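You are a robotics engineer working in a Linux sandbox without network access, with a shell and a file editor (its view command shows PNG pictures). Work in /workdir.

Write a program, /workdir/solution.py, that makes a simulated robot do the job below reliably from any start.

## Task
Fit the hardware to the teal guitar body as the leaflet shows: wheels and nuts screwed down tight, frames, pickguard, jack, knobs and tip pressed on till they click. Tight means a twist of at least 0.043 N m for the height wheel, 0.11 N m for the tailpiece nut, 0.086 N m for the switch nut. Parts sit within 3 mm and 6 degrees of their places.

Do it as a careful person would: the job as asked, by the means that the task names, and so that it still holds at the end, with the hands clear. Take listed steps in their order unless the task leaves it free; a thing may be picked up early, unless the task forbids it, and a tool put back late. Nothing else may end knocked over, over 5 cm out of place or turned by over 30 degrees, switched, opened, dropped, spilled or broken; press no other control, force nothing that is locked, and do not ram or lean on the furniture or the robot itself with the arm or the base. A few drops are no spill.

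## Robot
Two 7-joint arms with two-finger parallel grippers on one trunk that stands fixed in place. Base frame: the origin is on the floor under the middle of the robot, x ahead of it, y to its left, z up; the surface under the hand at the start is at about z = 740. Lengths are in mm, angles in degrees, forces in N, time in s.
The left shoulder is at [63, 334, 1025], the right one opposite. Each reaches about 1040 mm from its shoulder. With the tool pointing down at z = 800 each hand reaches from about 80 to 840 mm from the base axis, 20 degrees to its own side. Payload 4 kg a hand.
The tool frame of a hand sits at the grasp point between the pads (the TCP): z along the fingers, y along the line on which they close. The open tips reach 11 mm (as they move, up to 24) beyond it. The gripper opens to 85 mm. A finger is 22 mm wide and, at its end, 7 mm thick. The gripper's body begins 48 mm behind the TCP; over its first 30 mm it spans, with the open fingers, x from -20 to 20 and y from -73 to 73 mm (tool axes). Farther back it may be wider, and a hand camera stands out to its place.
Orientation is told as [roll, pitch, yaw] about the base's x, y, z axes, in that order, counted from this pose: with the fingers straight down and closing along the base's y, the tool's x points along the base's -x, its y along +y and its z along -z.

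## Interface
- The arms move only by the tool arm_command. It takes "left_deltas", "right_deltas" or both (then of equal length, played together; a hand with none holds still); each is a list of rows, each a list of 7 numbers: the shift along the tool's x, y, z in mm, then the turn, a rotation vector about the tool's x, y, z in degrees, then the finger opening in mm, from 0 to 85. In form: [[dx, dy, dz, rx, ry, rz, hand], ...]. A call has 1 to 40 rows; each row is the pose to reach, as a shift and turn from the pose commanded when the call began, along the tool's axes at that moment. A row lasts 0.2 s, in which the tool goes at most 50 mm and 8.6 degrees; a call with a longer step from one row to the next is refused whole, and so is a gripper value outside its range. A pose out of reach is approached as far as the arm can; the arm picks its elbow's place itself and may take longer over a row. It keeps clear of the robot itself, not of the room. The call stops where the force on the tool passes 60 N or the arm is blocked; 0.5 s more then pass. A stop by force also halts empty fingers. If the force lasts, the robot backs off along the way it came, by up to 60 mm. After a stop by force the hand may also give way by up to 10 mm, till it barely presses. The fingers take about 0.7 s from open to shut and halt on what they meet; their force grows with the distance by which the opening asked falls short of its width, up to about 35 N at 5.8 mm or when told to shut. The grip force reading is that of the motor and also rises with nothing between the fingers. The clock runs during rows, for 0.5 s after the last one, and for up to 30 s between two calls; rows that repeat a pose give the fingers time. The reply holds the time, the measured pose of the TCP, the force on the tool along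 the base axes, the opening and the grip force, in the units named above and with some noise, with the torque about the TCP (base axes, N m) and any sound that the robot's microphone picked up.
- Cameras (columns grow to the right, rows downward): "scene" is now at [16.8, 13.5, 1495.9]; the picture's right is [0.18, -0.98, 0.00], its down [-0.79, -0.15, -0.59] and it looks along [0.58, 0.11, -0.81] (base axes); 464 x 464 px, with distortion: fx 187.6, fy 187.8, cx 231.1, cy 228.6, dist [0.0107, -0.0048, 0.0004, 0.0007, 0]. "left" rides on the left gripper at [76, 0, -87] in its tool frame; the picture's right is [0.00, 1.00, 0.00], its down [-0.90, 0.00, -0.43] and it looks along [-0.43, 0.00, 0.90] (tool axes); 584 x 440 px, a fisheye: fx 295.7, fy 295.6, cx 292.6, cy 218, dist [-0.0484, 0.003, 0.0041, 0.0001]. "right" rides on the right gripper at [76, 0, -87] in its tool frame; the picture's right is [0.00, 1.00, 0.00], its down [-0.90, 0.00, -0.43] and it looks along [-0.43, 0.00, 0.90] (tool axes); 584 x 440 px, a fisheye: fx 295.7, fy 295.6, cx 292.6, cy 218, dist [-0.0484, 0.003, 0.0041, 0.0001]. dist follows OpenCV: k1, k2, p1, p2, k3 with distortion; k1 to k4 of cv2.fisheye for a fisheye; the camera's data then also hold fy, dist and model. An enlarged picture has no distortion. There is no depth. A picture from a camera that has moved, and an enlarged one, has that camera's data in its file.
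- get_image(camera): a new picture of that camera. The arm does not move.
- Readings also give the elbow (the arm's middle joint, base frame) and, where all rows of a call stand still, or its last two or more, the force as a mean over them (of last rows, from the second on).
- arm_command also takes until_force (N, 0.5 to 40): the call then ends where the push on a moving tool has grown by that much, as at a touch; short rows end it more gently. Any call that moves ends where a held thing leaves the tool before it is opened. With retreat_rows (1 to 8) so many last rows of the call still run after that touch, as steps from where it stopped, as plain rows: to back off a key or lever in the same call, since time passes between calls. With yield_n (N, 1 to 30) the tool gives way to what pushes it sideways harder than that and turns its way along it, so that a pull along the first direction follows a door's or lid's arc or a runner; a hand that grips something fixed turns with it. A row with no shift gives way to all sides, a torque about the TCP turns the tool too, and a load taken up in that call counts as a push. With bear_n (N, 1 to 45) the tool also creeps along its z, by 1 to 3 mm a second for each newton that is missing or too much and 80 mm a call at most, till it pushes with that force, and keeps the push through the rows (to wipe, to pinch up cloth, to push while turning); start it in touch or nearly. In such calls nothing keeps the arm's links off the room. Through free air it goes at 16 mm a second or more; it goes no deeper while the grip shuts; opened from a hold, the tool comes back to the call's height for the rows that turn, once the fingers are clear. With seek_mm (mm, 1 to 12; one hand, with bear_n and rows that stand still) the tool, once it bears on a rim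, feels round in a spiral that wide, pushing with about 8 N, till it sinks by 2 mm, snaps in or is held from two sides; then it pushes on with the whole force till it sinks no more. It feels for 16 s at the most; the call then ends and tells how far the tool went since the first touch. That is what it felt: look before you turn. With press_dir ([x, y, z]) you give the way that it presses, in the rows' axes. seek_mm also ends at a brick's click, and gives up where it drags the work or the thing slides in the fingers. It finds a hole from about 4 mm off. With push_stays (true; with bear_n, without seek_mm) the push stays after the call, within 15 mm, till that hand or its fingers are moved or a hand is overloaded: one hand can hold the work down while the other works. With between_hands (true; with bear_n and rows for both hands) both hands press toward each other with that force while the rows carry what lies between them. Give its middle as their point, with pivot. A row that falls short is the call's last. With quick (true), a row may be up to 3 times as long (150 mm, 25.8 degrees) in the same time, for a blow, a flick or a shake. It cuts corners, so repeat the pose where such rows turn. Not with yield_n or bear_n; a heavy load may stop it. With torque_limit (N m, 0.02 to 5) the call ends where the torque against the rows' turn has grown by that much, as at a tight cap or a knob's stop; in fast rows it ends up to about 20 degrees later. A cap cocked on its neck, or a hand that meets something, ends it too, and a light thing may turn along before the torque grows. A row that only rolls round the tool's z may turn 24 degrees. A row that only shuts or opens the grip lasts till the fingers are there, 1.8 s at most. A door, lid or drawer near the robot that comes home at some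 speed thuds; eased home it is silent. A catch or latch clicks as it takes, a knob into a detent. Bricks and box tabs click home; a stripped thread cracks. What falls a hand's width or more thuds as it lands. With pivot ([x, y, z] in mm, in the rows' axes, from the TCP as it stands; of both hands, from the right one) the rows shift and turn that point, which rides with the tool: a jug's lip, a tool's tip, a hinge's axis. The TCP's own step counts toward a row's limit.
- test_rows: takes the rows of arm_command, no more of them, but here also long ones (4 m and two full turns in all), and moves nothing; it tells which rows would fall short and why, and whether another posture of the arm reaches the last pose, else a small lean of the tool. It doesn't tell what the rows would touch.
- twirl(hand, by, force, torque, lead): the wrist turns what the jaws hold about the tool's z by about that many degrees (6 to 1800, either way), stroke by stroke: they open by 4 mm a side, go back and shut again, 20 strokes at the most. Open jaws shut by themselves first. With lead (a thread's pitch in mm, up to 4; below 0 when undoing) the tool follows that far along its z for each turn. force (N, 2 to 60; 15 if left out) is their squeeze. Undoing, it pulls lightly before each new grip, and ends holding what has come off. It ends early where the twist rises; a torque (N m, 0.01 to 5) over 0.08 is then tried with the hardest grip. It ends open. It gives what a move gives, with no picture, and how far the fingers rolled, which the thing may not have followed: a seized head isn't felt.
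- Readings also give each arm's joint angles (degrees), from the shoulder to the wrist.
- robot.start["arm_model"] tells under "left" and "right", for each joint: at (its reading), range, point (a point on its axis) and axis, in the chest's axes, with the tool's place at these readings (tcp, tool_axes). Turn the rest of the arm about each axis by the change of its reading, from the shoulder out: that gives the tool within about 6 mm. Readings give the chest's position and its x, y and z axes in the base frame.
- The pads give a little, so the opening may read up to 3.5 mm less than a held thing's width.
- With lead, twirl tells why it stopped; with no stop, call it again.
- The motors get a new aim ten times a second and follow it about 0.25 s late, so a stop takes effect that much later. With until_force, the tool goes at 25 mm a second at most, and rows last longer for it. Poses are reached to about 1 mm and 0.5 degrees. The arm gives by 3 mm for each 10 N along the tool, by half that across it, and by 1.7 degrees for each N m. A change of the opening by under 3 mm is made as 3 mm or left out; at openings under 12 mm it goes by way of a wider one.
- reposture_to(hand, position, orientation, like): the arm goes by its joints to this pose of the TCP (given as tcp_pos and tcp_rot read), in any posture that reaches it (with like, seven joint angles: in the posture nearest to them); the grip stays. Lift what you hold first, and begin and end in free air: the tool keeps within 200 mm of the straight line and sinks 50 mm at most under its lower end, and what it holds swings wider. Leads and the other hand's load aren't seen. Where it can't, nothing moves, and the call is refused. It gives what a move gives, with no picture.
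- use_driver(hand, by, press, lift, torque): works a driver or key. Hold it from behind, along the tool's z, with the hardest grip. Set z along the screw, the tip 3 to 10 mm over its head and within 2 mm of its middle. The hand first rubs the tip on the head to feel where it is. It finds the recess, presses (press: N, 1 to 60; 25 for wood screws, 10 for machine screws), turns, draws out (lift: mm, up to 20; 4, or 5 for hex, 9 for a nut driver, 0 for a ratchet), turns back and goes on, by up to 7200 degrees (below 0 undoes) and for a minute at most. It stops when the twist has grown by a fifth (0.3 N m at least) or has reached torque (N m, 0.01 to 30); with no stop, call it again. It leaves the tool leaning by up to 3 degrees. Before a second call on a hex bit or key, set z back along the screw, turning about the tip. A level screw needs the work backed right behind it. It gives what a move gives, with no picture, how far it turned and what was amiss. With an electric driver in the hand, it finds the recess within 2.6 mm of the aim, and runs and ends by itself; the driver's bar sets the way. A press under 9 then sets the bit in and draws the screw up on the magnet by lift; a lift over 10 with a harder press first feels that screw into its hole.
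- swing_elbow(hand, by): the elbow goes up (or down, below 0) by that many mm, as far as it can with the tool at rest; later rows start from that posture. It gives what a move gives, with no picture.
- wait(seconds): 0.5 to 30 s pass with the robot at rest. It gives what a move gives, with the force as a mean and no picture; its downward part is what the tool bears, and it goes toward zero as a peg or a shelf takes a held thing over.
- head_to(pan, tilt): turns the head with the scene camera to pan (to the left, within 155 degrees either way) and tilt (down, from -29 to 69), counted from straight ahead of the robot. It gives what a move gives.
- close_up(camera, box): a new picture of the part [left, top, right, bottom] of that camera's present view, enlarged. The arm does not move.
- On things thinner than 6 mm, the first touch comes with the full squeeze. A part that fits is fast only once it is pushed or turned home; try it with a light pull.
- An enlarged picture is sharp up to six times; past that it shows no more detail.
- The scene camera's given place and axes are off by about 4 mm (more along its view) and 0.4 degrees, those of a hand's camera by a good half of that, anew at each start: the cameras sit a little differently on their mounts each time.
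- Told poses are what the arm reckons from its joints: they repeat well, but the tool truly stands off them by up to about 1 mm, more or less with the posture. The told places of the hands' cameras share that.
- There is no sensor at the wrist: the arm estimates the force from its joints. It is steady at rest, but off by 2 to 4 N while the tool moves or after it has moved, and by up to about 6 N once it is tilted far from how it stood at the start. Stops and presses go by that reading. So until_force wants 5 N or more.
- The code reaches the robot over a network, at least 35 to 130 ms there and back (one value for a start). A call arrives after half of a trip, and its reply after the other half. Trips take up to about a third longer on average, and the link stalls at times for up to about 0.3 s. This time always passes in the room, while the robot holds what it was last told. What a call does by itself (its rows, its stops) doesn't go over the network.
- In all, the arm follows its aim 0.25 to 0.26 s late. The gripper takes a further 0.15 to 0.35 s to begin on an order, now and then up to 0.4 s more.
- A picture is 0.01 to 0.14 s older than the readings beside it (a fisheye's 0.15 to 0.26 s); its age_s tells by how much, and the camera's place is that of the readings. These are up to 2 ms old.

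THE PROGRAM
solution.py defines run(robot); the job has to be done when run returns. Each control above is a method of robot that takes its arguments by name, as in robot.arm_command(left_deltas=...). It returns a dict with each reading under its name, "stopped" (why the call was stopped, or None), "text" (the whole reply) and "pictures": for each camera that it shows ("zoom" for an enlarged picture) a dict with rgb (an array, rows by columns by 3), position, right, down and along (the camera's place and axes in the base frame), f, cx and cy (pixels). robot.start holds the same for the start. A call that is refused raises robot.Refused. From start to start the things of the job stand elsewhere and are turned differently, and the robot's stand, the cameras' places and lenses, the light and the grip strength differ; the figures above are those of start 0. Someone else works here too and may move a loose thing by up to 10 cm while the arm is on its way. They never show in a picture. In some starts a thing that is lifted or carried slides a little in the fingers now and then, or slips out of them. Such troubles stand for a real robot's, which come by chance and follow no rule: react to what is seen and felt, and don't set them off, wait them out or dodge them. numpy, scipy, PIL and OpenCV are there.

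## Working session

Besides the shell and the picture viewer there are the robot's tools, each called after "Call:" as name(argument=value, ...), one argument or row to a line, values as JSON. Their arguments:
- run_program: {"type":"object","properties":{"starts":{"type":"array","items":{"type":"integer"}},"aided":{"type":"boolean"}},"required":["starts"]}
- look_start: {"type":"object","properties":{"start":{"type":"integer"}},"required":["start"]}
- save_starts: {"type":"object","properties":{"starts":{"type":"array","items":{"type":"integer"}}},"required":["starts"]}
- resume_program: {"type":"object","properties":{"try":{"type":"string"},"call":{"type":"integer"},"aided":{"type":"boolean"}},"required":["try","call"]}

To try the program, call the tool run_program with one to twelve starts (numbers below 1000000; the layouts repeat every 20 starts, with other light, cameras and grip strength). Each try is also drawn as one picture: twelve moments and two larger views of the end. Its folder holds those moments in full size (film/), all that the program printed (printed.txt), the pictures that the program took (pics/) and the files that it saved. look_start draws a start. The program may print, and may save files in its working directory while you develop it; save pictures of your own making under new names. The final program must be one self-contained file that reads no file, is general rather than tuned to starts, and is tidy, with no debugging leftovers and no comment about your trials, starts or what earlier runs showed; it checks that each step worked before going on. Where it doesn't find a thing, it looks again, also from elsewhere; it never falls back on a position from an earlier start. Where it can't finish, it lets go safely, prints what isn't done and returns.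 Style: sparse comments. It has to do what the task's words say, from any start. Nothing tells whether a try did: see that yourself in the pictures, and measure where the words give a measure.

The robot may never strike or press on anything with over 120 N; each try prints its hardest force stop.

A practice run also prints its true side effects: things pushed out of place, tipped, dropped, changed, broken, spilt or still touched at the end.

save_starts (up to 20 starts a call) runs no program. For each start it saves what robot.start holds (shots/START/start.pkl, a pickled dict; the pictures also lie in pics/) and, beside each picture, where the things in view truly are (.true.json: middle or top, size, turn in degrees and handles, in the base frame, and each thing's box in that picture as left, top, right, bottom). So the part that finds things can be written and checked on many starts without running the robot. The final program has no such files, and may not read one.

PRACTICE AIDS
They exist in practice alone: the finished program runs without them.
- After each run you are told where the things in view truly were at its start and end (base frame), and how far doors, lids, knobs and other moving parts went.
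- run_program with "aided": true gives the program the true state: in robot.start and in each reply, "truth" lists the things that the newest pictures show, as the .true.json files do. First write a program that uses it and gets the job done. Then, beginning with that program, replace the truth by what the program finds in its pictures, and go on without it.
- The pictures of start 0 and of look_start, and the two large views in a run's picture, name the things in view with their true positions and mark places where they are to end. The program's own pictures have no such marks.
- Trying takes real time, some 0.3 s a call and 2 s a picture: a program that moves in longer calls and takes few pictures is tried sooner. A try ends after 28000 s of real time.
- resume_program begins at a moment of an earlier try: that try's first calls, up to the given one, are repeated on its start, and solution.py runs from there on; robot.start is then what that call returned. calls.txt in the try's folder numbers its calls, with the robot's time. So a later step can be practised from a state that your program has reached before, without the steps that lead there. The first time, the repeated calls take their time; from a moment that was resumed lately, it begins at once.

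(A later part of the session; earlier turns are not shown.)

View /workdir/pics/t.png

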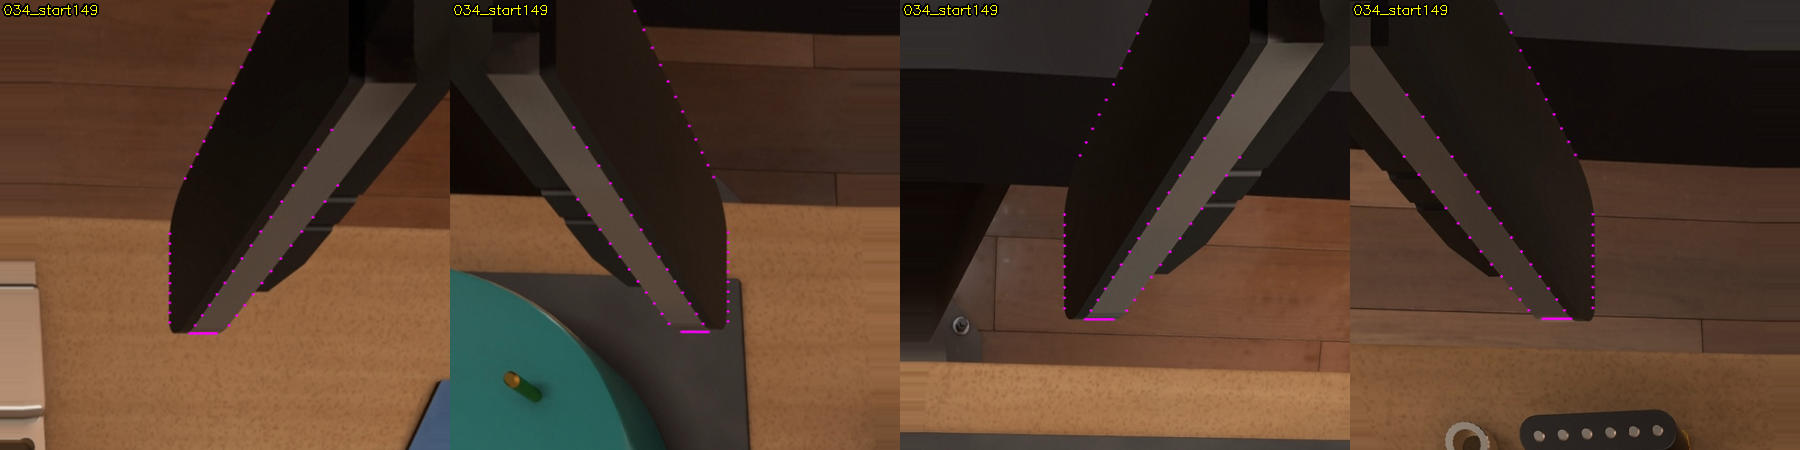

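```bash
cd /workdir; ls; ls dev; wc -l dev/p*.py; cat dev/mk.sh
```

```text
__pycache__
dev
pics
runs
shots
solution.py
start0
M_left.pkl
M_right.pkl
ba.py
ba2.py
base.py
bodies.pkl
bodyfind.py
ca.py
cal0.pkl
cl.sh
dbg.py
dims.py
ds.py
e1.py
e2.py
e3.py
e4.py
e5.py
e6.py
e7.py
e8.py
ed.py
ev.sh
ex.py
ex.sh
fake.py
fe.py
fl.py
hd.py
hook.py
ih.py
lg.sh
mk.sh
nt.py
p1_vision.py
p2_models.py
p3_arm.py
p4_bench.py
p5_job.py
q7.py
rec.py
rg.sh
rz.py
sc.py
sm.py
st.py
t.py
t2.py
t3.py
tc.sh
th.py
tn.py
tr.py
truth0.pkl
v023
v032
vw.py
x1.py
x2.py
x3.py
x4.py
x5.py
x6.py
  389 dev/p1_vision.py
  301 dev/p2_models.py
  197 dev/p3_arm.py
  240 dev/p4_bench.py
  543 dev/p5_job.py
 1670 total
#!/bin/sh
# mk.sh [extra python line ...] : dev build
cd /workdir/dev; cat p1_vision.py p2_models.py p3_arm.py p4_bench.py p5_job.py rec.py hook.py > ../solution.py
for l in "$@"; do printf '%s\n' "$l" >> ../solution.py; done
(cd /tmp && python3 /workdir/solution.py)
```

```bash
cd /workdir/dev; cat p1_vision.py p2_models.py
```

```text
"""Fits the hardware to the teal guitar body, step by step as the leaflet shows."""
import functools
import itertools
import re

import cv2
import numpy as np
from scipy.spatial import ConvexHull, KDTree
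from scipy.spatial.transform import Rotation

# ---------------------------------------------------------------- geometry

FLIP = np.diag([-1.0, 1.0, -1.0])
UP = np.array([0.0, 0.0, 1.0])


def turn(vector):
    return Rotation.from_rotvec(vector, degrees=True).as_matrix()


def turn_of(matrix):
    return Rotation.from_matrix(matrix[:3, :3]).as_rotvec(degrees=True)


def pose(place=(0, 0, 0), yaw=0.0, axes=None):
    result = np.eye(4)
    result[:3, :3] = turn([0, 0, yaw]) if axes is None else axes
    result[:3, 3] = place
    return result


def inverse(frame):
    return pose(-frame[:3, :3].T @ frame[:3, 3], axes=frame[:3, :3].T)


def carry(frame, points):
    return np.asarray(points, float) @ frame[:3, :3].T + frame[:3, 3]


def raised(frame, by):
    return pose([0, 0, by]) @ frame


def swung(frame, angles):
    return [frame @ pose(yaw=angle) for angle in angles]


def yaw_of(frame):
    return np.degrees(np.arctan2(frame[1, 0] - frame[0, 1], frame[0, 0] + frame[1, 1]))


def tilt_of(frame):
    return np.degrees(np.arccos(np.clip(frame[2, 2], -1, 1)))


def angle_between(a, b):
    return norm(turn_of(inverse(a) @ b))


def wrap(angle, period=360.0):
    return (angle + period / 2) % period - period / 2


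def norm(vectors):
    return np.linalg.norm(vectors, axis=-1)


def unit(vectors):
    return vectors / (norm(vectors)[..., None] + 1e-12)


def heading(angle):
    return np.stack([np.cos(np.radians(angle)), np.sin(np.radians(angle))], -1)


def at_height(points, z):
    points = np.asarray(points, float)
    return np.concatenate([points, np.full_like(points[..., :1], z)], -1)


def circle(radius, at=(0, 0)):
    return radius * heading(np.arange(0, 360, 7.5)) + at


def oblong(length, width, radius=0.0, at=(0, 0)):
    corners = np.array([[1, 1], [-1, 1], [-1, -1], [1, -1]]) * [length / 2 - radius, width / 2 - radius]
    if not radius:
        return corners + at
    return np.vstack([c + radius * heading(90 * i + np.linspace(1, 89, 8)) for i, c in enumerate(corners)]) + at


def depth_in(outline, point):
    return cv2.pointPolygonTest(np.float32(outline), (float(point[0]), float(point[1])), True)


def hull_of(points):
    return cv2.convexHull(np.float32(points[:, :2]))[:, 0].astype(float)


def grid(xs, ys):
    return np.array([(x, y) for x in xs for y in ys], float)


def border(outline, gap):
    sides = zip(outline, np.roll(outline, -1, 0))
    return np.vstack([np.linspace(a, b, int(norm(b - a) / gap) + 1, False) for a, b in sides])


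def spread(outline, gap):
    """Points along an outline and all over its inside."""
    inner = grid(*map(np.arange, outline.min(0), outline.max(0), (gap, gap)))
    return np.vstack([border(outline, gap), inner[[depth_in(outline, point) > 0 for point in inner]]])


def cheapest_first(options):
    return sorted(options, key=lambda option: option[0])


def best_of(results):
    return max(results, key=lambda result: result[0])


def traced(loop, flat):
    """Points and tangents of a closed line, spread evenly along its flat image."""
    lengths = norm(np.roll(flat, -1, 0) - flat)
    ends = np.cumsum(lengths)
    count = int(np.clip(5 * np.sqrt(ends[-1]), 8, 160))
    along = (np.arange(count) + 0.5) * ends[-1] / count
    i = np.searchsorted(ends, along)
    sides = (np.roll(loop, -1, 0) - loop)[i]
    return loop[i] + sides * (1 - (ends[i] - along) / lengths[i])[:, None], unit(sides)


class Shape:
    """Edges to look for, round solids whose contours are edges too, and the convex blocks that hide edges."""

    def __init__(self):
        self.points, self.tangents = np.zeros((0, 3)), np.zeros((0, 3))
        self.blocks, self.rounds = [], []

    def add(self, points, tangents):
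        self.points = np.vstack([self.points, points])
        self.tangents = np.vstack([self.tangents, np.broadcast_to(tangents, np.shape(points))])
        return self

    def line(self, a, b, count):
        return self.add(np.linspace(a, b, count), unit(np.subtract(b, a)))

    def rim(self, outline, z):
        return self.add(*traced(at_height(outline, z), outline))

    def solid(self, corners):
        faces = np.unique(ConvexHull(corners).equations.round(5), axis=0)
        self.blocks.append((faces[:, :3], -faces[:, 3] - 0.1, corners))
        return self

    def block(self, outline, bottom, top):
        return self.solid(np.vstack([at_height(outline, bottom), at_height(outline, top)]))

    def slab(self, outline, bottom, top):
        return self.block(outline, bottom, top).rim(outline, bottom).rim(outline, top)

    def contour(self, layers):
        self.rounds.append(np.vstack([at_height(outline, z) for outline, z in layers]))
        return self

    def lathe(self, profile, rims=(), at=(0, 0)):
        """A round solid and its sharp rims, both given as (radius, height) pairs."""
        self.contour((circle(radius, at), z) for radius, z in profile)
        for radius, z in rims:
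            self.rim(circle(radius, at), z)
        return self.solid(self.rounds[-1][::3])

    def join(self, other, frame):
        axes, place = frame[:3, :3], frame[:3, 3]
        self.blocks += [(planes @ axes.T, limits + planes @ axes.T @ place, carry(frame, corners))
                        for planes, limits, corners in other.blocks]
        self.rounds += [carry(frame, corners) for corners in other.rounds]
        return self.add(carry(frame, other.points), other.tangents @ axes.T)

    def only(self, wanted):
        shape, keep = Shape(), np.array([wanted(point) for point in self.points], bool)
        shape.blocks, shape.rounds = self.blocks, [corners for corners in self.rounds if wanted(corners.mean(0))]
        return shape.add(self.points[keep], self.tangents[keep])

    def hides(self, points, eye):
        hidden = np.zeros(len(points), bool)
        rays = unit(eye - points)
        for planes, limits, corners in self.blocks:
            middle = corners.mean(0)
            near = np.flatnonzero(norm(np.cross(middle - points, rays)) < norm(corners - middle).max())
            rate = rays[near] @ planes.T
            crossing = (limits - points[near] @ planes.T) / np.where(abs(rate) < 1e-9, 1e-9, rate)
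            enter = np.where(rate <= -1e-9, crossing, 0).max(1, initial=0)
            leave = np.where(rate > -1e-9, crossing, np.inf).min(1, initial=np.inf)
            hidden[near] |= (enter < leave) & (enter < norm(eye - points[near]))
        return hidden

    def edges(self, eye):
        lines = [(self.points, self.tangents)]
        for corners in self.rounds:
            sight = corners.mean(0) - eye
            flat = np.float32(unit(corners - eye) @ np.linalg.svd(sight[None])[2][1:].T * norm(sight))
            loop = cv2.convexHull(flat, returnPoints=False)[:, 0]
            lines.append(traced(corners[loop], flat[loop]))
        points, tangents = map(np.vstack, zip(*lines))
        seen = ~self.hides(points, eye)
        return points[seen], tangents[seen]

    def corners(self):
        return np.vstack([corners for _, _, corners in self.blocks])

    def skin(self):
        tops = [corners[corners[:, 2] == corners[:, 2].max()] for _, _, corners in self.blocks]
        return np.vstack([self.corners(), *(at_height(spread(top[:, :2], 5), top[0, 2]) for top in tops)])


# ---------------------------------------------------------------- pictures

def project(picture, camera, points):
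    local = carry(inverse(camera), points)
    if picture.get("model") == "fisheye":
        off = norm(local[..., :2]) + 1e-9
        angle = np.arctan2(off, local[..., 2])
        bent = angle * np.polyval([*picture["dist"][::-1], 1], angle ** 2)
        flat = local[..., :2] * (bent / off)[..., None]
    else:
        flat = local[..., :2] / np.maximum(local[..., 2:], 1e-3)
    return flat * [picture["f"], picture.get("fy", picture["f"])] + [picture["cx"], picture["cy"]]


def told_camera(picture):
    return pose(picture["position"], axes=np.array([picture[k] for k in ("right", "down", "along")]).T)


def patch(middle, half):
    return at_height(oblong(*np.broadcast_to(half, 2) * 2, 0, middle[:2]), middle[2])


def enlarge(robot, name, lens, camera, points):
    size = np.array(lens["rgb"].shape[1::-1])
    spots = project(lens, camera, points).clip(0, size)
    half = min(max(np.ptp(spots, axis=0).max() / 2, 44), size[1] / 2)
    middle = np.clip((spots.min(0) + spots.max(0)) / 2, half, size - half)
    box = [int(edge) for edge in (*(middle - half), *(middle + half))]
    return robot.close_up(camera=name, box=box)["pictures"]["zoom"]


class Plan:
    """A picture redrawn on a level plane: rows run along x, columns along y."""

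    def __init__(self, picture, camera, middle, half, grain, blockers=()):
        self.eye, self.z, self.grain, self.blockers = camera[:3, 3], middle[2], float(grain), list(blockers)
        self.origin = np.subtract(middle[:2], half)
        rows, columns = (np.broadcast_to(half, 2) * 2 / grain).astype(int)
        rgb = picture["rgb"]
        shrink = norm(np.diff(project(picture, camera, [middle, np.add(middle, [0, grain, 0])]), axis=0))[0]
        if shrink > 1.3:
            rgb = cv2.GaussianBlur(rgb, (0, 0), min(0.4 * shrink, 5))
        cells = np.moveaxis(np.mgrid[:rows, :columns], 0, -1)
        source = project(picture, camera, self.spot(cells)).clip(-9, 9999).astype(np.float32)
        self.rgb = cv2.remap(rgb, source, None, cv2.INTER_LINEAR, borderMode=cv2.BORDER_REPLICATE)
        self.valid = ((source > 2) & (source < np.array(rgb.shape[1::-1]) - 3)).all(-1)
        level = np.log(self.rgb.astype(np.float32) + 14)
        mix = np.float32([[0.33, 0.34, 0.33], [1.2, -1.2, 0], [0, 1.0, -1.0]])
        self.tone = cv2.GaussianBlur(cv2.transform(level, mix), (0, 0), 0.9)
        self.slopes = [cv2.Sobel(self.tone, -1, *order, scale=0.125) for order in ((0, 1), (1, 0))]
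        self.maps = {}

    def spot(self, cells, z=None):
        points = at_height(self.origin + np.asarray(cells) * self.grain, self.z)
        return points if z is None else self.eye + (points - self.eye) * (z - self.eye[2]) / (self.z - self.eye[2])

    def cell(self, points):
        rays = points - self.eye
        return (self.eye[:2] + rays[..., :2] * (self.z - self.eye[2]) / rays[..., 2:] - self.origin) / self.grain

    def sample(self, image, cells):
        return cv2.remap(image, np.float32(cells[..., ::-1]), None, cv2.INTER_LINEAR)

    def tones(self, points):
        return self.sample(self.tone, self.cell(points)[None])[0]

    def shows(self, points):
        cells = self.cell(points).round().astype(int)
        seen = ((cells >= 2) & (cells < np.array(self.valid.shape) - 2)).all(1)
        seen[seen] = self.valid[tuple(cells[seen].T)]
        for shape, frame in self.blockers:
            back = inverse(frame)
            seen &= ~shape.hides(carry(back, points), carry(back, self.eye))
        return seen

    def edges(self, shape, frame):
        points, tangents = shape.edges(carry(inverse(frame), self.eye))
        seen = self.shows(carry(frame, points))
        return points[seen], tangents[seen]

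    def normals(self, frame, points, tangents):
        cells = self.cell(carry(frame, points))
        return cells, unit(self.cell(carry(frame, points + 0.1 * tangents)) - cells) @ [[0, -1], [1, 0]]

    def edge_maps(self, stride, pad):
        if (stride, pad) not in self.maps:
            a, b = self.slopes
            aa, ab, bb = (cv2.blur((p * q).sum(-1), (3, 3)) for p, q in ((a, a), (a, b), (b, b)))
            across = [np.sqrt(abs(c * c * aa + 2 * c * s * ab + s * s * bb))
                      for c, s in np.float32(heading(np.arange(8) * 22.5))]
            floor = 1.5 * np.median(across[0][self.valid]) if self.valid.any() else 0
            kernel = np.ones((stride | 1, stride | 1), np.uint8)
            sharp = [np.maximum(across[k] - 0.7 * across[k - 4] - floor, 0) * self.valid for k in range(8)]
            self.maps[stride, pad] = np.array([np.pad(cv2.dilate(e / (e + 0.025), kernel), pad) for e in sharp])
        return self.maps[stride, pad]

    def scan(self, shape, frames, reach, step):
        """The (score, frame) pairs that match best among the frames, each shifted level by up to reach."""
        stride = max(1, round(step / self.grain))
        count = int(np.ceil(reach / self.grain / stride))
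        pad = count * stride
        maps = self.edge_maps(stride, pad)
        totals = np.zeros((len(frames), 2 * count + 1, 2 * count + 1), np.float32)
        heights = np.full(len(frames), self.z)
        for n, frame in enumerate(frames):
            points, tangents = self.edges(shape, frame)
            if len(points) >= 12:
                cells, normals = self.normals(frame, points, tangents)
                ways = np.round(np.arctan2(normals[:, 1], normals[:, 0]) * 8 / np.pi).astype(int) % 8
                for way, (i, j) in zip(ways.tolist(), cells.round().astype(int).tolist()):
                    totals[n] += maps[way, i:i + 2 * pad + 1:stride, j:j + 2 * pad + 1:stride]
                totals[n] /= len(points) + 3
                heights[n] = carry(frame, points)[:, 2].mean()
        best, found = totals.max(0), []
        peaks = np.argwhere(best >= cv2.dilate(best, np.ones((7, 7), np.uint8)))
        for i, j in peaks[np.argsort(-best[tuple(peaks.T)])[:8]]:
            n = totals[:, i, j].argmax()
            scale = stride * self.grain * (self.eye[2] - heights[n]) / (self.eye[2] - self.z)
            found.append((float(best[i, j]), pose([(i - count) * scale, (j - count) * scale, 0]) @ frames[n]))
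        return found

    def nearest_edges(self, cells, normals, span):
        span = max(span / self.grain, 2.0)
        offsets = np.arange(-np.ceil(span) - 1, np.ceil(span) + 1.1, 0.5)
        across = 0
        for aside in (-1.5, 0, 1.5):
            line = (cells + aside * normals[:, ::-1] * [1, -1])[:, None] + offsets[:, None] * normals[:, None]
            across = across + sum(self.sample(self.slopes[k], line) * normals[:, k, None, None] for k in (0, 1)) / 3
        strength = norm(across)
        before, here, after = strength[:, :-2], strength[:, 1:-1], strength[:, 2:]
        clear = here ** 2 / (here ** 2 + 0.02 ** 2)
        merit = clear * here ** 0.3 * (here > before) * (here >= after) * np.exp(-(offsets[1:-1] / span) ** 2)
        pick = (np.arange(len(cells)), merit.argmax(1))
        bend = np.minimum(before[pick] - 2 * here[pick] + after[pick], -1e-9)
        found = offsets[1:-1][pick[1]] + np.clip(0.25 * (before[pick] - after[pick]) / bend, -0.5, 0.5)
        return found * self.grain, clear[pick] * (merit[pick] > 0)


def fit(sights, frame, slack, spans=(1.5, 1.0, 0.6, 0.4, 0.3), about=(0, 0, 0), prior=None):
    """Moves the frame till the edges of each (plan, shape) lie on the picture's.

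    Gives the frame and its support: the share of edges that are met, for each way that they face.
< truncated lines 360-397 >
...91), (-154, 53), (-150, 22), (-125, -57),
    (-124, -89), (-127, -155), (-125, -174), (-120, -188), (-112, -198), (-105, -200), (-69, -190),
    (-49, -190), (-42, -196), (-37, -208), (-30, -215), (28, -216), (43, -207), (63, -207), (102, -227),
    (114, -226), (126, -211), (131, -188), (127, -137), (116, -81), (116, -54), (122, -27), (148, 43),
    (152, 74), (148, 113), (137, 139), (126, 153), (106, 168), (75, 181), (52, 185), (20, 187),
    (-54, 185), (-89, 179)], float)
GUARD_OUTLINE = np.array([(59.7, 11.7), (48.4, 25.1), (20.1, 28.1), (-36.2, 21.6), (-57.4, 10.4), (-64.2, -7),
                          (-60, -26.8), (61.7, -26.8)])
POSTS = [(-37, 0), (37, 0)]
STUDS = [(-41, 50), (41, 50)]
SHAFTS = [(-103, 9.5 + 44 * k) for k in range(4)]
CAVITIES = [(0, -50), (0, -136)]
GUARD_PINS = [(-78, -67), (-78, -142)]
JACK_HOLE = (75, 128)
SWITCH = (88, -147)
HOLLOWS = [*(oblong(69, 37, 0, at) for at in CAVITIES), oblong(56, 50, 0, (0, -193)), circle(7, JACK_HOLE)]
MAT = oblong(350, 468, 0, (0, -16))
LEAFLET_BASE = oblong(193, 420, 0, (96.5, 0))
LEAFLET_SLOPE = pose([0, 0, 8], axes=turn([0, -60, 0]))
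GAPE = 12.0  # how much wider than a part the fingers open
APPROACH = 75.0  # a hand stops this far short of a part to look at it
STEEPEST = 57  # the most that a hand leans
SURE = 0.52  # the trust in a find from which on the search for it ends
DETOUR = 16.0  # the cost of having to set a part down and take it anew


def body_shape():
    shape = Shape().rim(circle(7.15, JACK_HOLE), 0)
    for spots, radius, foot, bevel, crown in (
            (POSTS, 6, 0, 1.35, (5.5, 2)), (POSTS, 2, 2, 23.5, (1, 25)),
            (STUDS, 8, 0, 2.35, (7.5, 3)), (STUDS, 4, 3, 17.5, (3, 19)),
            (GUARD_PINS, 6, 0, 5.5, (5.6, 6)), (GUARD_PINS, 2, 6, 10, (1, 11)),
            ([SWITCH], 6, 0, 8.8, (5.1, 10)), ([SWITCH], 2, 10, 23, (1, 24)), (SHAFTS, 3, 0, 13, (2, 14))):
        for at in spots:
            shape.lathe([(radius, foot), (radius, bevel), crown], [crown], at)
    for at in CAVITIES:
        shape.rim(oblong(69.1, 37.1, 0, at), 0)
    for side in (-28, 28):
        shape.line([side, -170, 0], [side, -208, 0], 14)
    return shape.line([-25, -168, 0], [25, -168, 0], 18)


def leaflet_shape():
    sheet = Shape().rim(oblong(297, 420, 0, (148.5, 0)), 0)
    for x in (93.5, 180, 266):
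        sheet.line([x, -195, 0], [x, 195, 0], 30)
    for y in (-99, 0, 99):
        sheet.line([10, y, 0], [262, y, 0], 24)
    return Shape().join(sheet, LEAFLET_SLOPE)


def tailpiece_shape():
    shape = Shape().slab(oblong(103.6, 19.8, 9.9), 0, 4.8).block(oblong(58, 17.5, 2), 4.8, 14.5)
    for x in (-41, 41):
        shape.rim(circle(4.4, (x, 0)), 4.9)
    return shape.rim(oblong(58.6, 17.6, 2), 14)


def bridge_shape():
    shape = Shape().slab(oblong(88, 14.6, 7.3), 0, 9.7)
    for x in (-37, 37):
        shape.rim(circle(2.5, (x, 0)), 9.9)
    for k in range(6):
        saddle = oblong(8.2, 2.4, 0, ((k - 2.5) * 10.3, 0))
        shape.block(saddle, 9.7, 13.5).rim(saddle, 13.5)
    return shape


def pickup_shape():
    shape = Shape().slab(oblong(65.6, 35.4, 3), 0, 1.5)
    for y in (-9, 9):
        coil = oblong(68, 17.6, 8.8, (0, y))
        shape.block(coil, 1.5, 25).rim(coil, 24.9).contour([(coil, 1.5), (coil, 24.9)])
        for k in range(6):
            shape.rim(circle(2.2, ((k - 2.5) * 10.2, y)), 25.3)
    return shape


def frame_shape():
    shape = Shape()
    for z in (0.1, 7.6):
        shape.rim(oblong(89, 46.1, 2.8), z).rim(oblong(69.6, 37.3), z)
    for side in (-1, 1):
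        shape.block(oblong(85, 4.2, 0, (0, side * 20.8)), 0, 7.6).block(oblong(9.6, 42, 0, (side * 39.6, 0)), 0, 7.6)
    return shape


def holed(outline, thickness, radius, holes):
    shape = Shape().slab(outline, 0, thickness)
    for x in holes:
        shape.rim(circle(radius, (x, 0)), thickness)
    return shape


def washer(radius, bore, foot, top, bevel):
    crown = (radius - bevel, top)
    return [(radius, foot + bevel / 2), (radius, top - bevel), crown], [crown, (bore, top)]


def cap(radius, bore, shoulder, crown, rims):
    profile = [(radius - 0.5, 0), (radius, 0.5), (radius, shoulder), crown]
    return Shape().lathe(profile, [(bore, 0), *rims])


def jack_shape():
    shape = Shape().lathe([(6.8, 0), (6.8, 11)], [(6.8, 0)])
    shape.lathe([(12.3, 11), (12.3, 12.4), (11.7, 13)], [(12.3, 11), (11.7, 13)])
    return shape.lathe(*washer(8, 3.7, 13, 21.9, 0.6)).rim(circle(3.1), 21.9)


def tip_depth(opening):
    return 24.1 - 57 * (1 - np.sqrt(1 - ((opening - 12) / 114) ** 2))


def gripper_shape(opening):
    shape, tip = Shape(), -tip_depth(opening)
    for side in (-1, 1):
        pad, seam, back = (side * (opening / 2 + out) for out in (0, 1.55, 6.6))
        shape.line([-11, seam, tip + 3.3], [-11, back - side, tip + 3.3], 16)
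        shape.line([-11, seam, tip + 37.2], [-11, back - side, tip + 37.2], 8)
        shape.line([-11, back, tip + 5], [-11, back, tip + 35], 16)
        shape.line([-11, seam, tip + 5], [-11, seam, tip + 35], 16)
        shape.line([10.9, pad, tip + 5], [10.9, pad, tip + 25], 12)
        shape.line([-7, pad, tip], [7, pad, tip], 10)
        shape.block(oblong(22, 7, 0, (0, pad + side * 3.5)), tip, tip + 38)
        shape.block(oblong(16, 15, 0, (0, pad + side * 7.5)), tip + 6, tip + 38)
        shape.block(oblong(40, 30, 0, (0, pad + side * 15)), tip + 36, 50)
    return shape.block(oblong(36, 140), 52, 80)


def hand_boxes(shut, wide):
    """The room that a hand needs as it shuts: spans along x and |y|, and the lowest z."""
    tip, inner, outer = -tip_depth(shut), shut / 2, wide / 2
    return [(-11, 11, inner, outer + 7, tip), (-8, 8, inner, outer + 15, tip + 6), (-20, 20, 0, outer + 32, tip + 36),
            (-20, 20, 0, 73, 40), (-48, 48, 0, 48, 70), (-105, 0, 0, 28, 60)]


def clearance(frame, boxes, points):
    x, y, z = carry(inverse(frame), points).T
    return min(np.max([x0 - x, x - x1, y0 - abs(y), abs(y) - y1, z0 - z], 0).min(initial=99)
               for x0, x1, y0, y1, z0 in boxes)


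def lowest(frame, boxes):
    return carry(frame, [(x, y, z0) for x0, x1, _, y1, z0 in boxes for x in (x0, x1) for y in (-y1, y1)])[:, 2].min()


def pinches(holds, grip, ledge, roll_cost):
    """Yields (cost, hand frame, width) for grips from above; a round thing, taken from any side, needs no roll."""
    spins, rolls = ((0, 180), range(-9, 10, 3)) if roll_cost else (range(0, 360, 15), [0])
    for (along, yaw, width, cost), spin, pitch, roll in itertools.product(holds, spins, range(-39, 40, 3), rolls):
        droop = np.sin(np.radians([abs(pitch), abs(roll)])) @ [11, width / 2 + 7]
        tips = pose([along, 0, max(grip, ledge + droop)], yaw + spin)
        hand = tips @ pose(axes=turn([roll, 0, 0]) @ turn([0, pitch, 0])) @ pose(UP * tip_depth(width))
        yield cost + abs(pitch) + abs(roll) * roll_cost, hand, width


def crosswise(width, near, far):
    """Holds across a long part: at its middle and, at a cost, toward either end."""
    return [(along, 0, width, cost) for along, cost in ((0, 0), (near, 10), (-near, 10), (far, 20), (-far, 20))]


class Kind:
    def __init__(self, name, shape, width, height, grip, period=0, holds=(), ledge=1.0, stand=0.0, tilts=(),
                 thumbs=0, boss=0, tint=None, match=0.57):
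        self.name, self.shape, self.width, self.height = name, shape, width, height
        self.grip = grip  # height of the fingertips over its foot
        self.period = period  # the turn after which it looks the same, 0 if round
        self.holds = holds or [(0, 0, width, 0)]  # place along it, turn of the hand, width, cost
        self.ledge = ledge  # the fingertips' corners stay this far over the ground
        self.stand = stand  # height of the stand that it comes on
        self.tilts = (0, *tilts)  # turns about its x at which it comes to rest
        self.thumbs, self.boss = thumbs, boss  # the opening of the fingers that press it, and what rises between them
        self.tint = tint or (lambda light, red, yellow: True)
        self.match = match  # the least score of its edges in a close look
        self.skin = shape.skin()
        self.radius = max(norm(self.skin[:, :2]).max(), height / 2)
        self.grain = max(0.1, (self.radius + 12) / 260)
        self.hull = hull_of(self.skin)
        self.outline = shape.only(lambda point: not period or depth_in(self.hull, point) < 2)
        self.large = self.radius > 15  # large enough to show its height and slant in one picture
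        self.rests = [pose(z * UP) for z in (stand, 12 - stand)[:1 + self.large]] + list(map(self.rest, tilts))

    def rest(self, tilt):
        """Its frame when it lies on the ground at a tilt, its middle over the origin."""
        frame = pose(axes=turn([tilt, 0, 0])) @ pose(-UP * self.height / 2)
        return raised(frame, -carry(frame, self.skin)[:, 2].min())

    def turns(self, spot, rest, gap):
        """Its frames at a rest on a spot, turned all round in steps that move its rim by gap."""
        period = 360 if abs(rest[2, 2]) < 0.9 else self.period or 1
        return [frame @ rest for frame in swung(spot, wrap(np.arange(0, period, np.degrees(gap / self.radius)), period))]

    @functools.cache
    def grasps(self, stand):
        """Ways to hold it when it stands upright, as (cost, hand frame, width), the cheapest first."""
        return cheapest_first(pinches(self.holds, self.grip, self.ledge - stand, self.period and (3 if stand else 25)))

    @functools.cache
    def rescues(self, tilt):
        """Ways to hold it when it lies toppled: the cheap ones can set it down at a lesser tilt, the others shift it."""
        rest, goal = self.rest(tilt), min(other for other in self.tilts if other >= tilt - 90)
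        width, length, _ = np.ptp(carry(rest, self.skin), axis=0)
        found = [(cost, inverse(rest) @ hand, span)
                 for cost, hand, span in pinches([(0, 0, length, DETOUR + 3), (0, 90, width, DETOUR)], 2, 1, 3)]
        waist = self.skin[self.skin[:, 0] > width / 2 - 1]
        waist, boxes = np.insert(spread(hull_of(waist[:, 1:]), 1.5), 0, 0, 1), hand_boxes(width, width + GAPE)
        shifts = np.insert(grid(range(-12, 13), np.arange(-12, 16, 0.5)), 1, 0, 1)
        for spin, pitch in itertools.product((-90, 90), np.arange(tilt - goal - STEEPEST, STEEPEST + 1, 3)):
            tips = pose(UP * self.height / 2, axes=turn([pitch - tilt, 0, 0]) @ turn([0, 0, spin]))
            hand = tips @ pose(UP * tip_depth(width))
            x, _, z = (carry(inverse(tips), waist) - shifts[:, None]).T
            cover = np.minimum(11 - abs(x), z).clip(0, 3).mean(0) / 3
            for frame, least in ((rest @ hand, 0.8), (self.rest(goal) @ hand, -1)):
                cover *= min(lowest(frame, boxes) - least, lowest(frame, boxes[2:]) - 5) + shifts @ frame[2, :3] > 0
            best = np.argmax(cover - norm(shifts) / 100)
            if cover[best] > 0.15:
                cost = max(pitch, tilt - goal - pitch) / 30 + 5 * (1 - cover[best])
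                found += [(cost, pose(yaw=yaw) @ hand @ pose(shifts[best]), width)
                          for yaw in (range(0, 360, self.period or 30) if tilt == 180 else [0])]
        return cheapest_first(found)


class Site:
    """Where a part goes. Its foot passes the height entry, slides on to caught and ends at seat."""

    def __init__(self, kind, at, entry, caught, seat, yaw=0, clicks=False, pitch=0.0, twist=0.0, squeeze=0.0):
        self.kind, self.at, self.yaw = kind, at, yaw
        self.entry, self.caught, self.seat = entry, caught, seat
        self.clicks, self.pitch, self.twist, self.squeeze = clicks, pitch, twist, squeeze

    def frame(self, height):
        return pose([*self.at, height], self.yaw)


BODY_SKIN = np.vstack([at_height(spread(OUTLINE, 8), 0), body_shape().skin()])
LEAFLET_SKIN = np.array([(x, y, min(10 + 1.74 * x, 268)) for x, y in spread(LEAFLET_BASE, 12)])
LEAFLET_BULK = Shape().solid(np.vstack([LEAFLET_SKIN, at_height(LEAFLET_BASE, 0)]) * 1.07 - [7, 0, 0])


def chrome(light, red, yellow):
    return yellow < 0.55


def gold(light, red, yellow):
    return yellow > 0.55


def amber(light, red, yellow):
    return red > 0.52 and yellow > 0.6


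TAILPIECE = Kind("tailpiece", tailpiece_shape(), 20, 16, 1.5, period=180, match=0.53, holds=crosswise(20, 16, 40))
BRIDGE = Kind("bridge", bridge_shape(), 15, 14, 2, period=180, holds=crosswise(15, 20, 35))
PICKUP = Kind("pickup", pickup_shape(), 36, 25.5, 15, period=180, tilts=(90, 180),
              holds=[*crosswise(36, 10, 20), (0, 90, 68, 6)])
FRAME = Kind("pickup frame", frame_shape(), 46, 8, 2, period=180, thumbs=39,
             holds=[*crosswise(46, 25, 38), (-39.7, 90, 10, 6), (39.7, 90, 10, 6)])
PLATE = Kind("control plate", holed(oblong(166.4, 32.3, 16.15), 2.2, 3.3, (-66, -22, 22, 66)), 32, 2, -2, period=180,
             ledge=-0.5, stand=12, holds=crosswise(32, 44, 66))
GUARD = Kind("pickguard", holed(GUARD_OUTLINE, 2.8, 2.3, (-37.5, 37.5)), 54, 3, -3, period=360,
             ledge=-0.5, stand=12, thumbs=12,
             holds=[(17, 0, 55, 0), (-20, 0, 51, 10), (32, 0, 55, 10), (-38, 0, 49, 20), (48, 0, 53, 20)])
RING = Kind("switch ring", holed(circle(16.85), 2, 6.45, [0]), 33, 2, -2, ledge=-0.5, stand=12)
WHEEL = Kind("height wheel", Shape().lathe(*washer(8.75, 2.3, 0, 7.9, 0.35)), 17, 8, 1.5, tilts=(90,))
NUT = Kind("tailpiece nut", cap(8.85, 4.3, 10.6, (7.1, 13.2), [(7.1, 13.2)] * 2), 18, 14, 3, tilts=(90, 180),
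           tint=chrome, match=0.5)
KNOB = Kind("knob", cap(9.4, 3.3, 15.8, (7.1, 18.3), [(8.9, 0)]), 19, 19, 4, tilts=(90, 180), tint=gold)
SWITCH_NUT = Kind("switch nut", Shape().lathe(*washer(9.75, 6.2, 0, 7.9, 0.35)), 19, 8, 1.5, tilts=(90,),
                  tint=chrome, match=0.54)
TIP = Kind("switch tip", cap(5.5, 2.3, 14.5, (4.05, 17.3), [(5, 0), (4.05, 17.3)]), 11, 18, 5, tilts=(90, 180),
           tint=amber)
JACK = Kind("jack", jack_shape(), 16, 22, 15, ledge=13.3, tilts=(63.5, 116, 180), thumbs=18, boss=9,
            tint=chrome, match=0.5)

STEPS = [
    Site(TAILPIECE, (0, 50), 19, 3, 3),
    *(Site(WHEEL, at, 25, 4.2, 2, pitch=0.7, twist=0.043, squeeze=4) for at in POSTS),
    Site(BRIDGE, (0, 0), 25, 10, 10),
    *(Site(NUT, at, 19, 16.5, 8.5, pitch=1.25, twist=0.11, squeeze=8) for at in STUDS),
    Site(PICKUP, CAVITIES[0], 0, -12, -12),
    Site(PICKUP, CAVITIES[1], 0, -12, -12),
    Site(GUARD, np.mean(GUARD_PINS, 0), 11, 7.5, 6, yaw=90, clicks=True),
    *(Site(FRAME, at, 13.5, 1.6, 0, clicks=True) for at in CAVITIES),
    Site(JACK, JACK_HOLE, 0, -5, -11, clicks=True),
    Site(PLATE, np.mean(SHAFTS, 0), 15, 3, 0, yaw=90),
    *(Site(KNOB, at, 15, 4.2, 3, clicks=True) for at in SHAFTS),
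    Site(RING, SWITCH, 24, 3, 0),
    Site(SWITCH_NUT, SWITCH, 24, 7.8, 2, pitch=1.0, twist=0.086, squeeze=8),
    Site(TIP, SWITCH, 24, 19.6, 15.5, clicks=True),
]
KINDS = list(dict.fromkeys(site.kind for site in STEPS))
```

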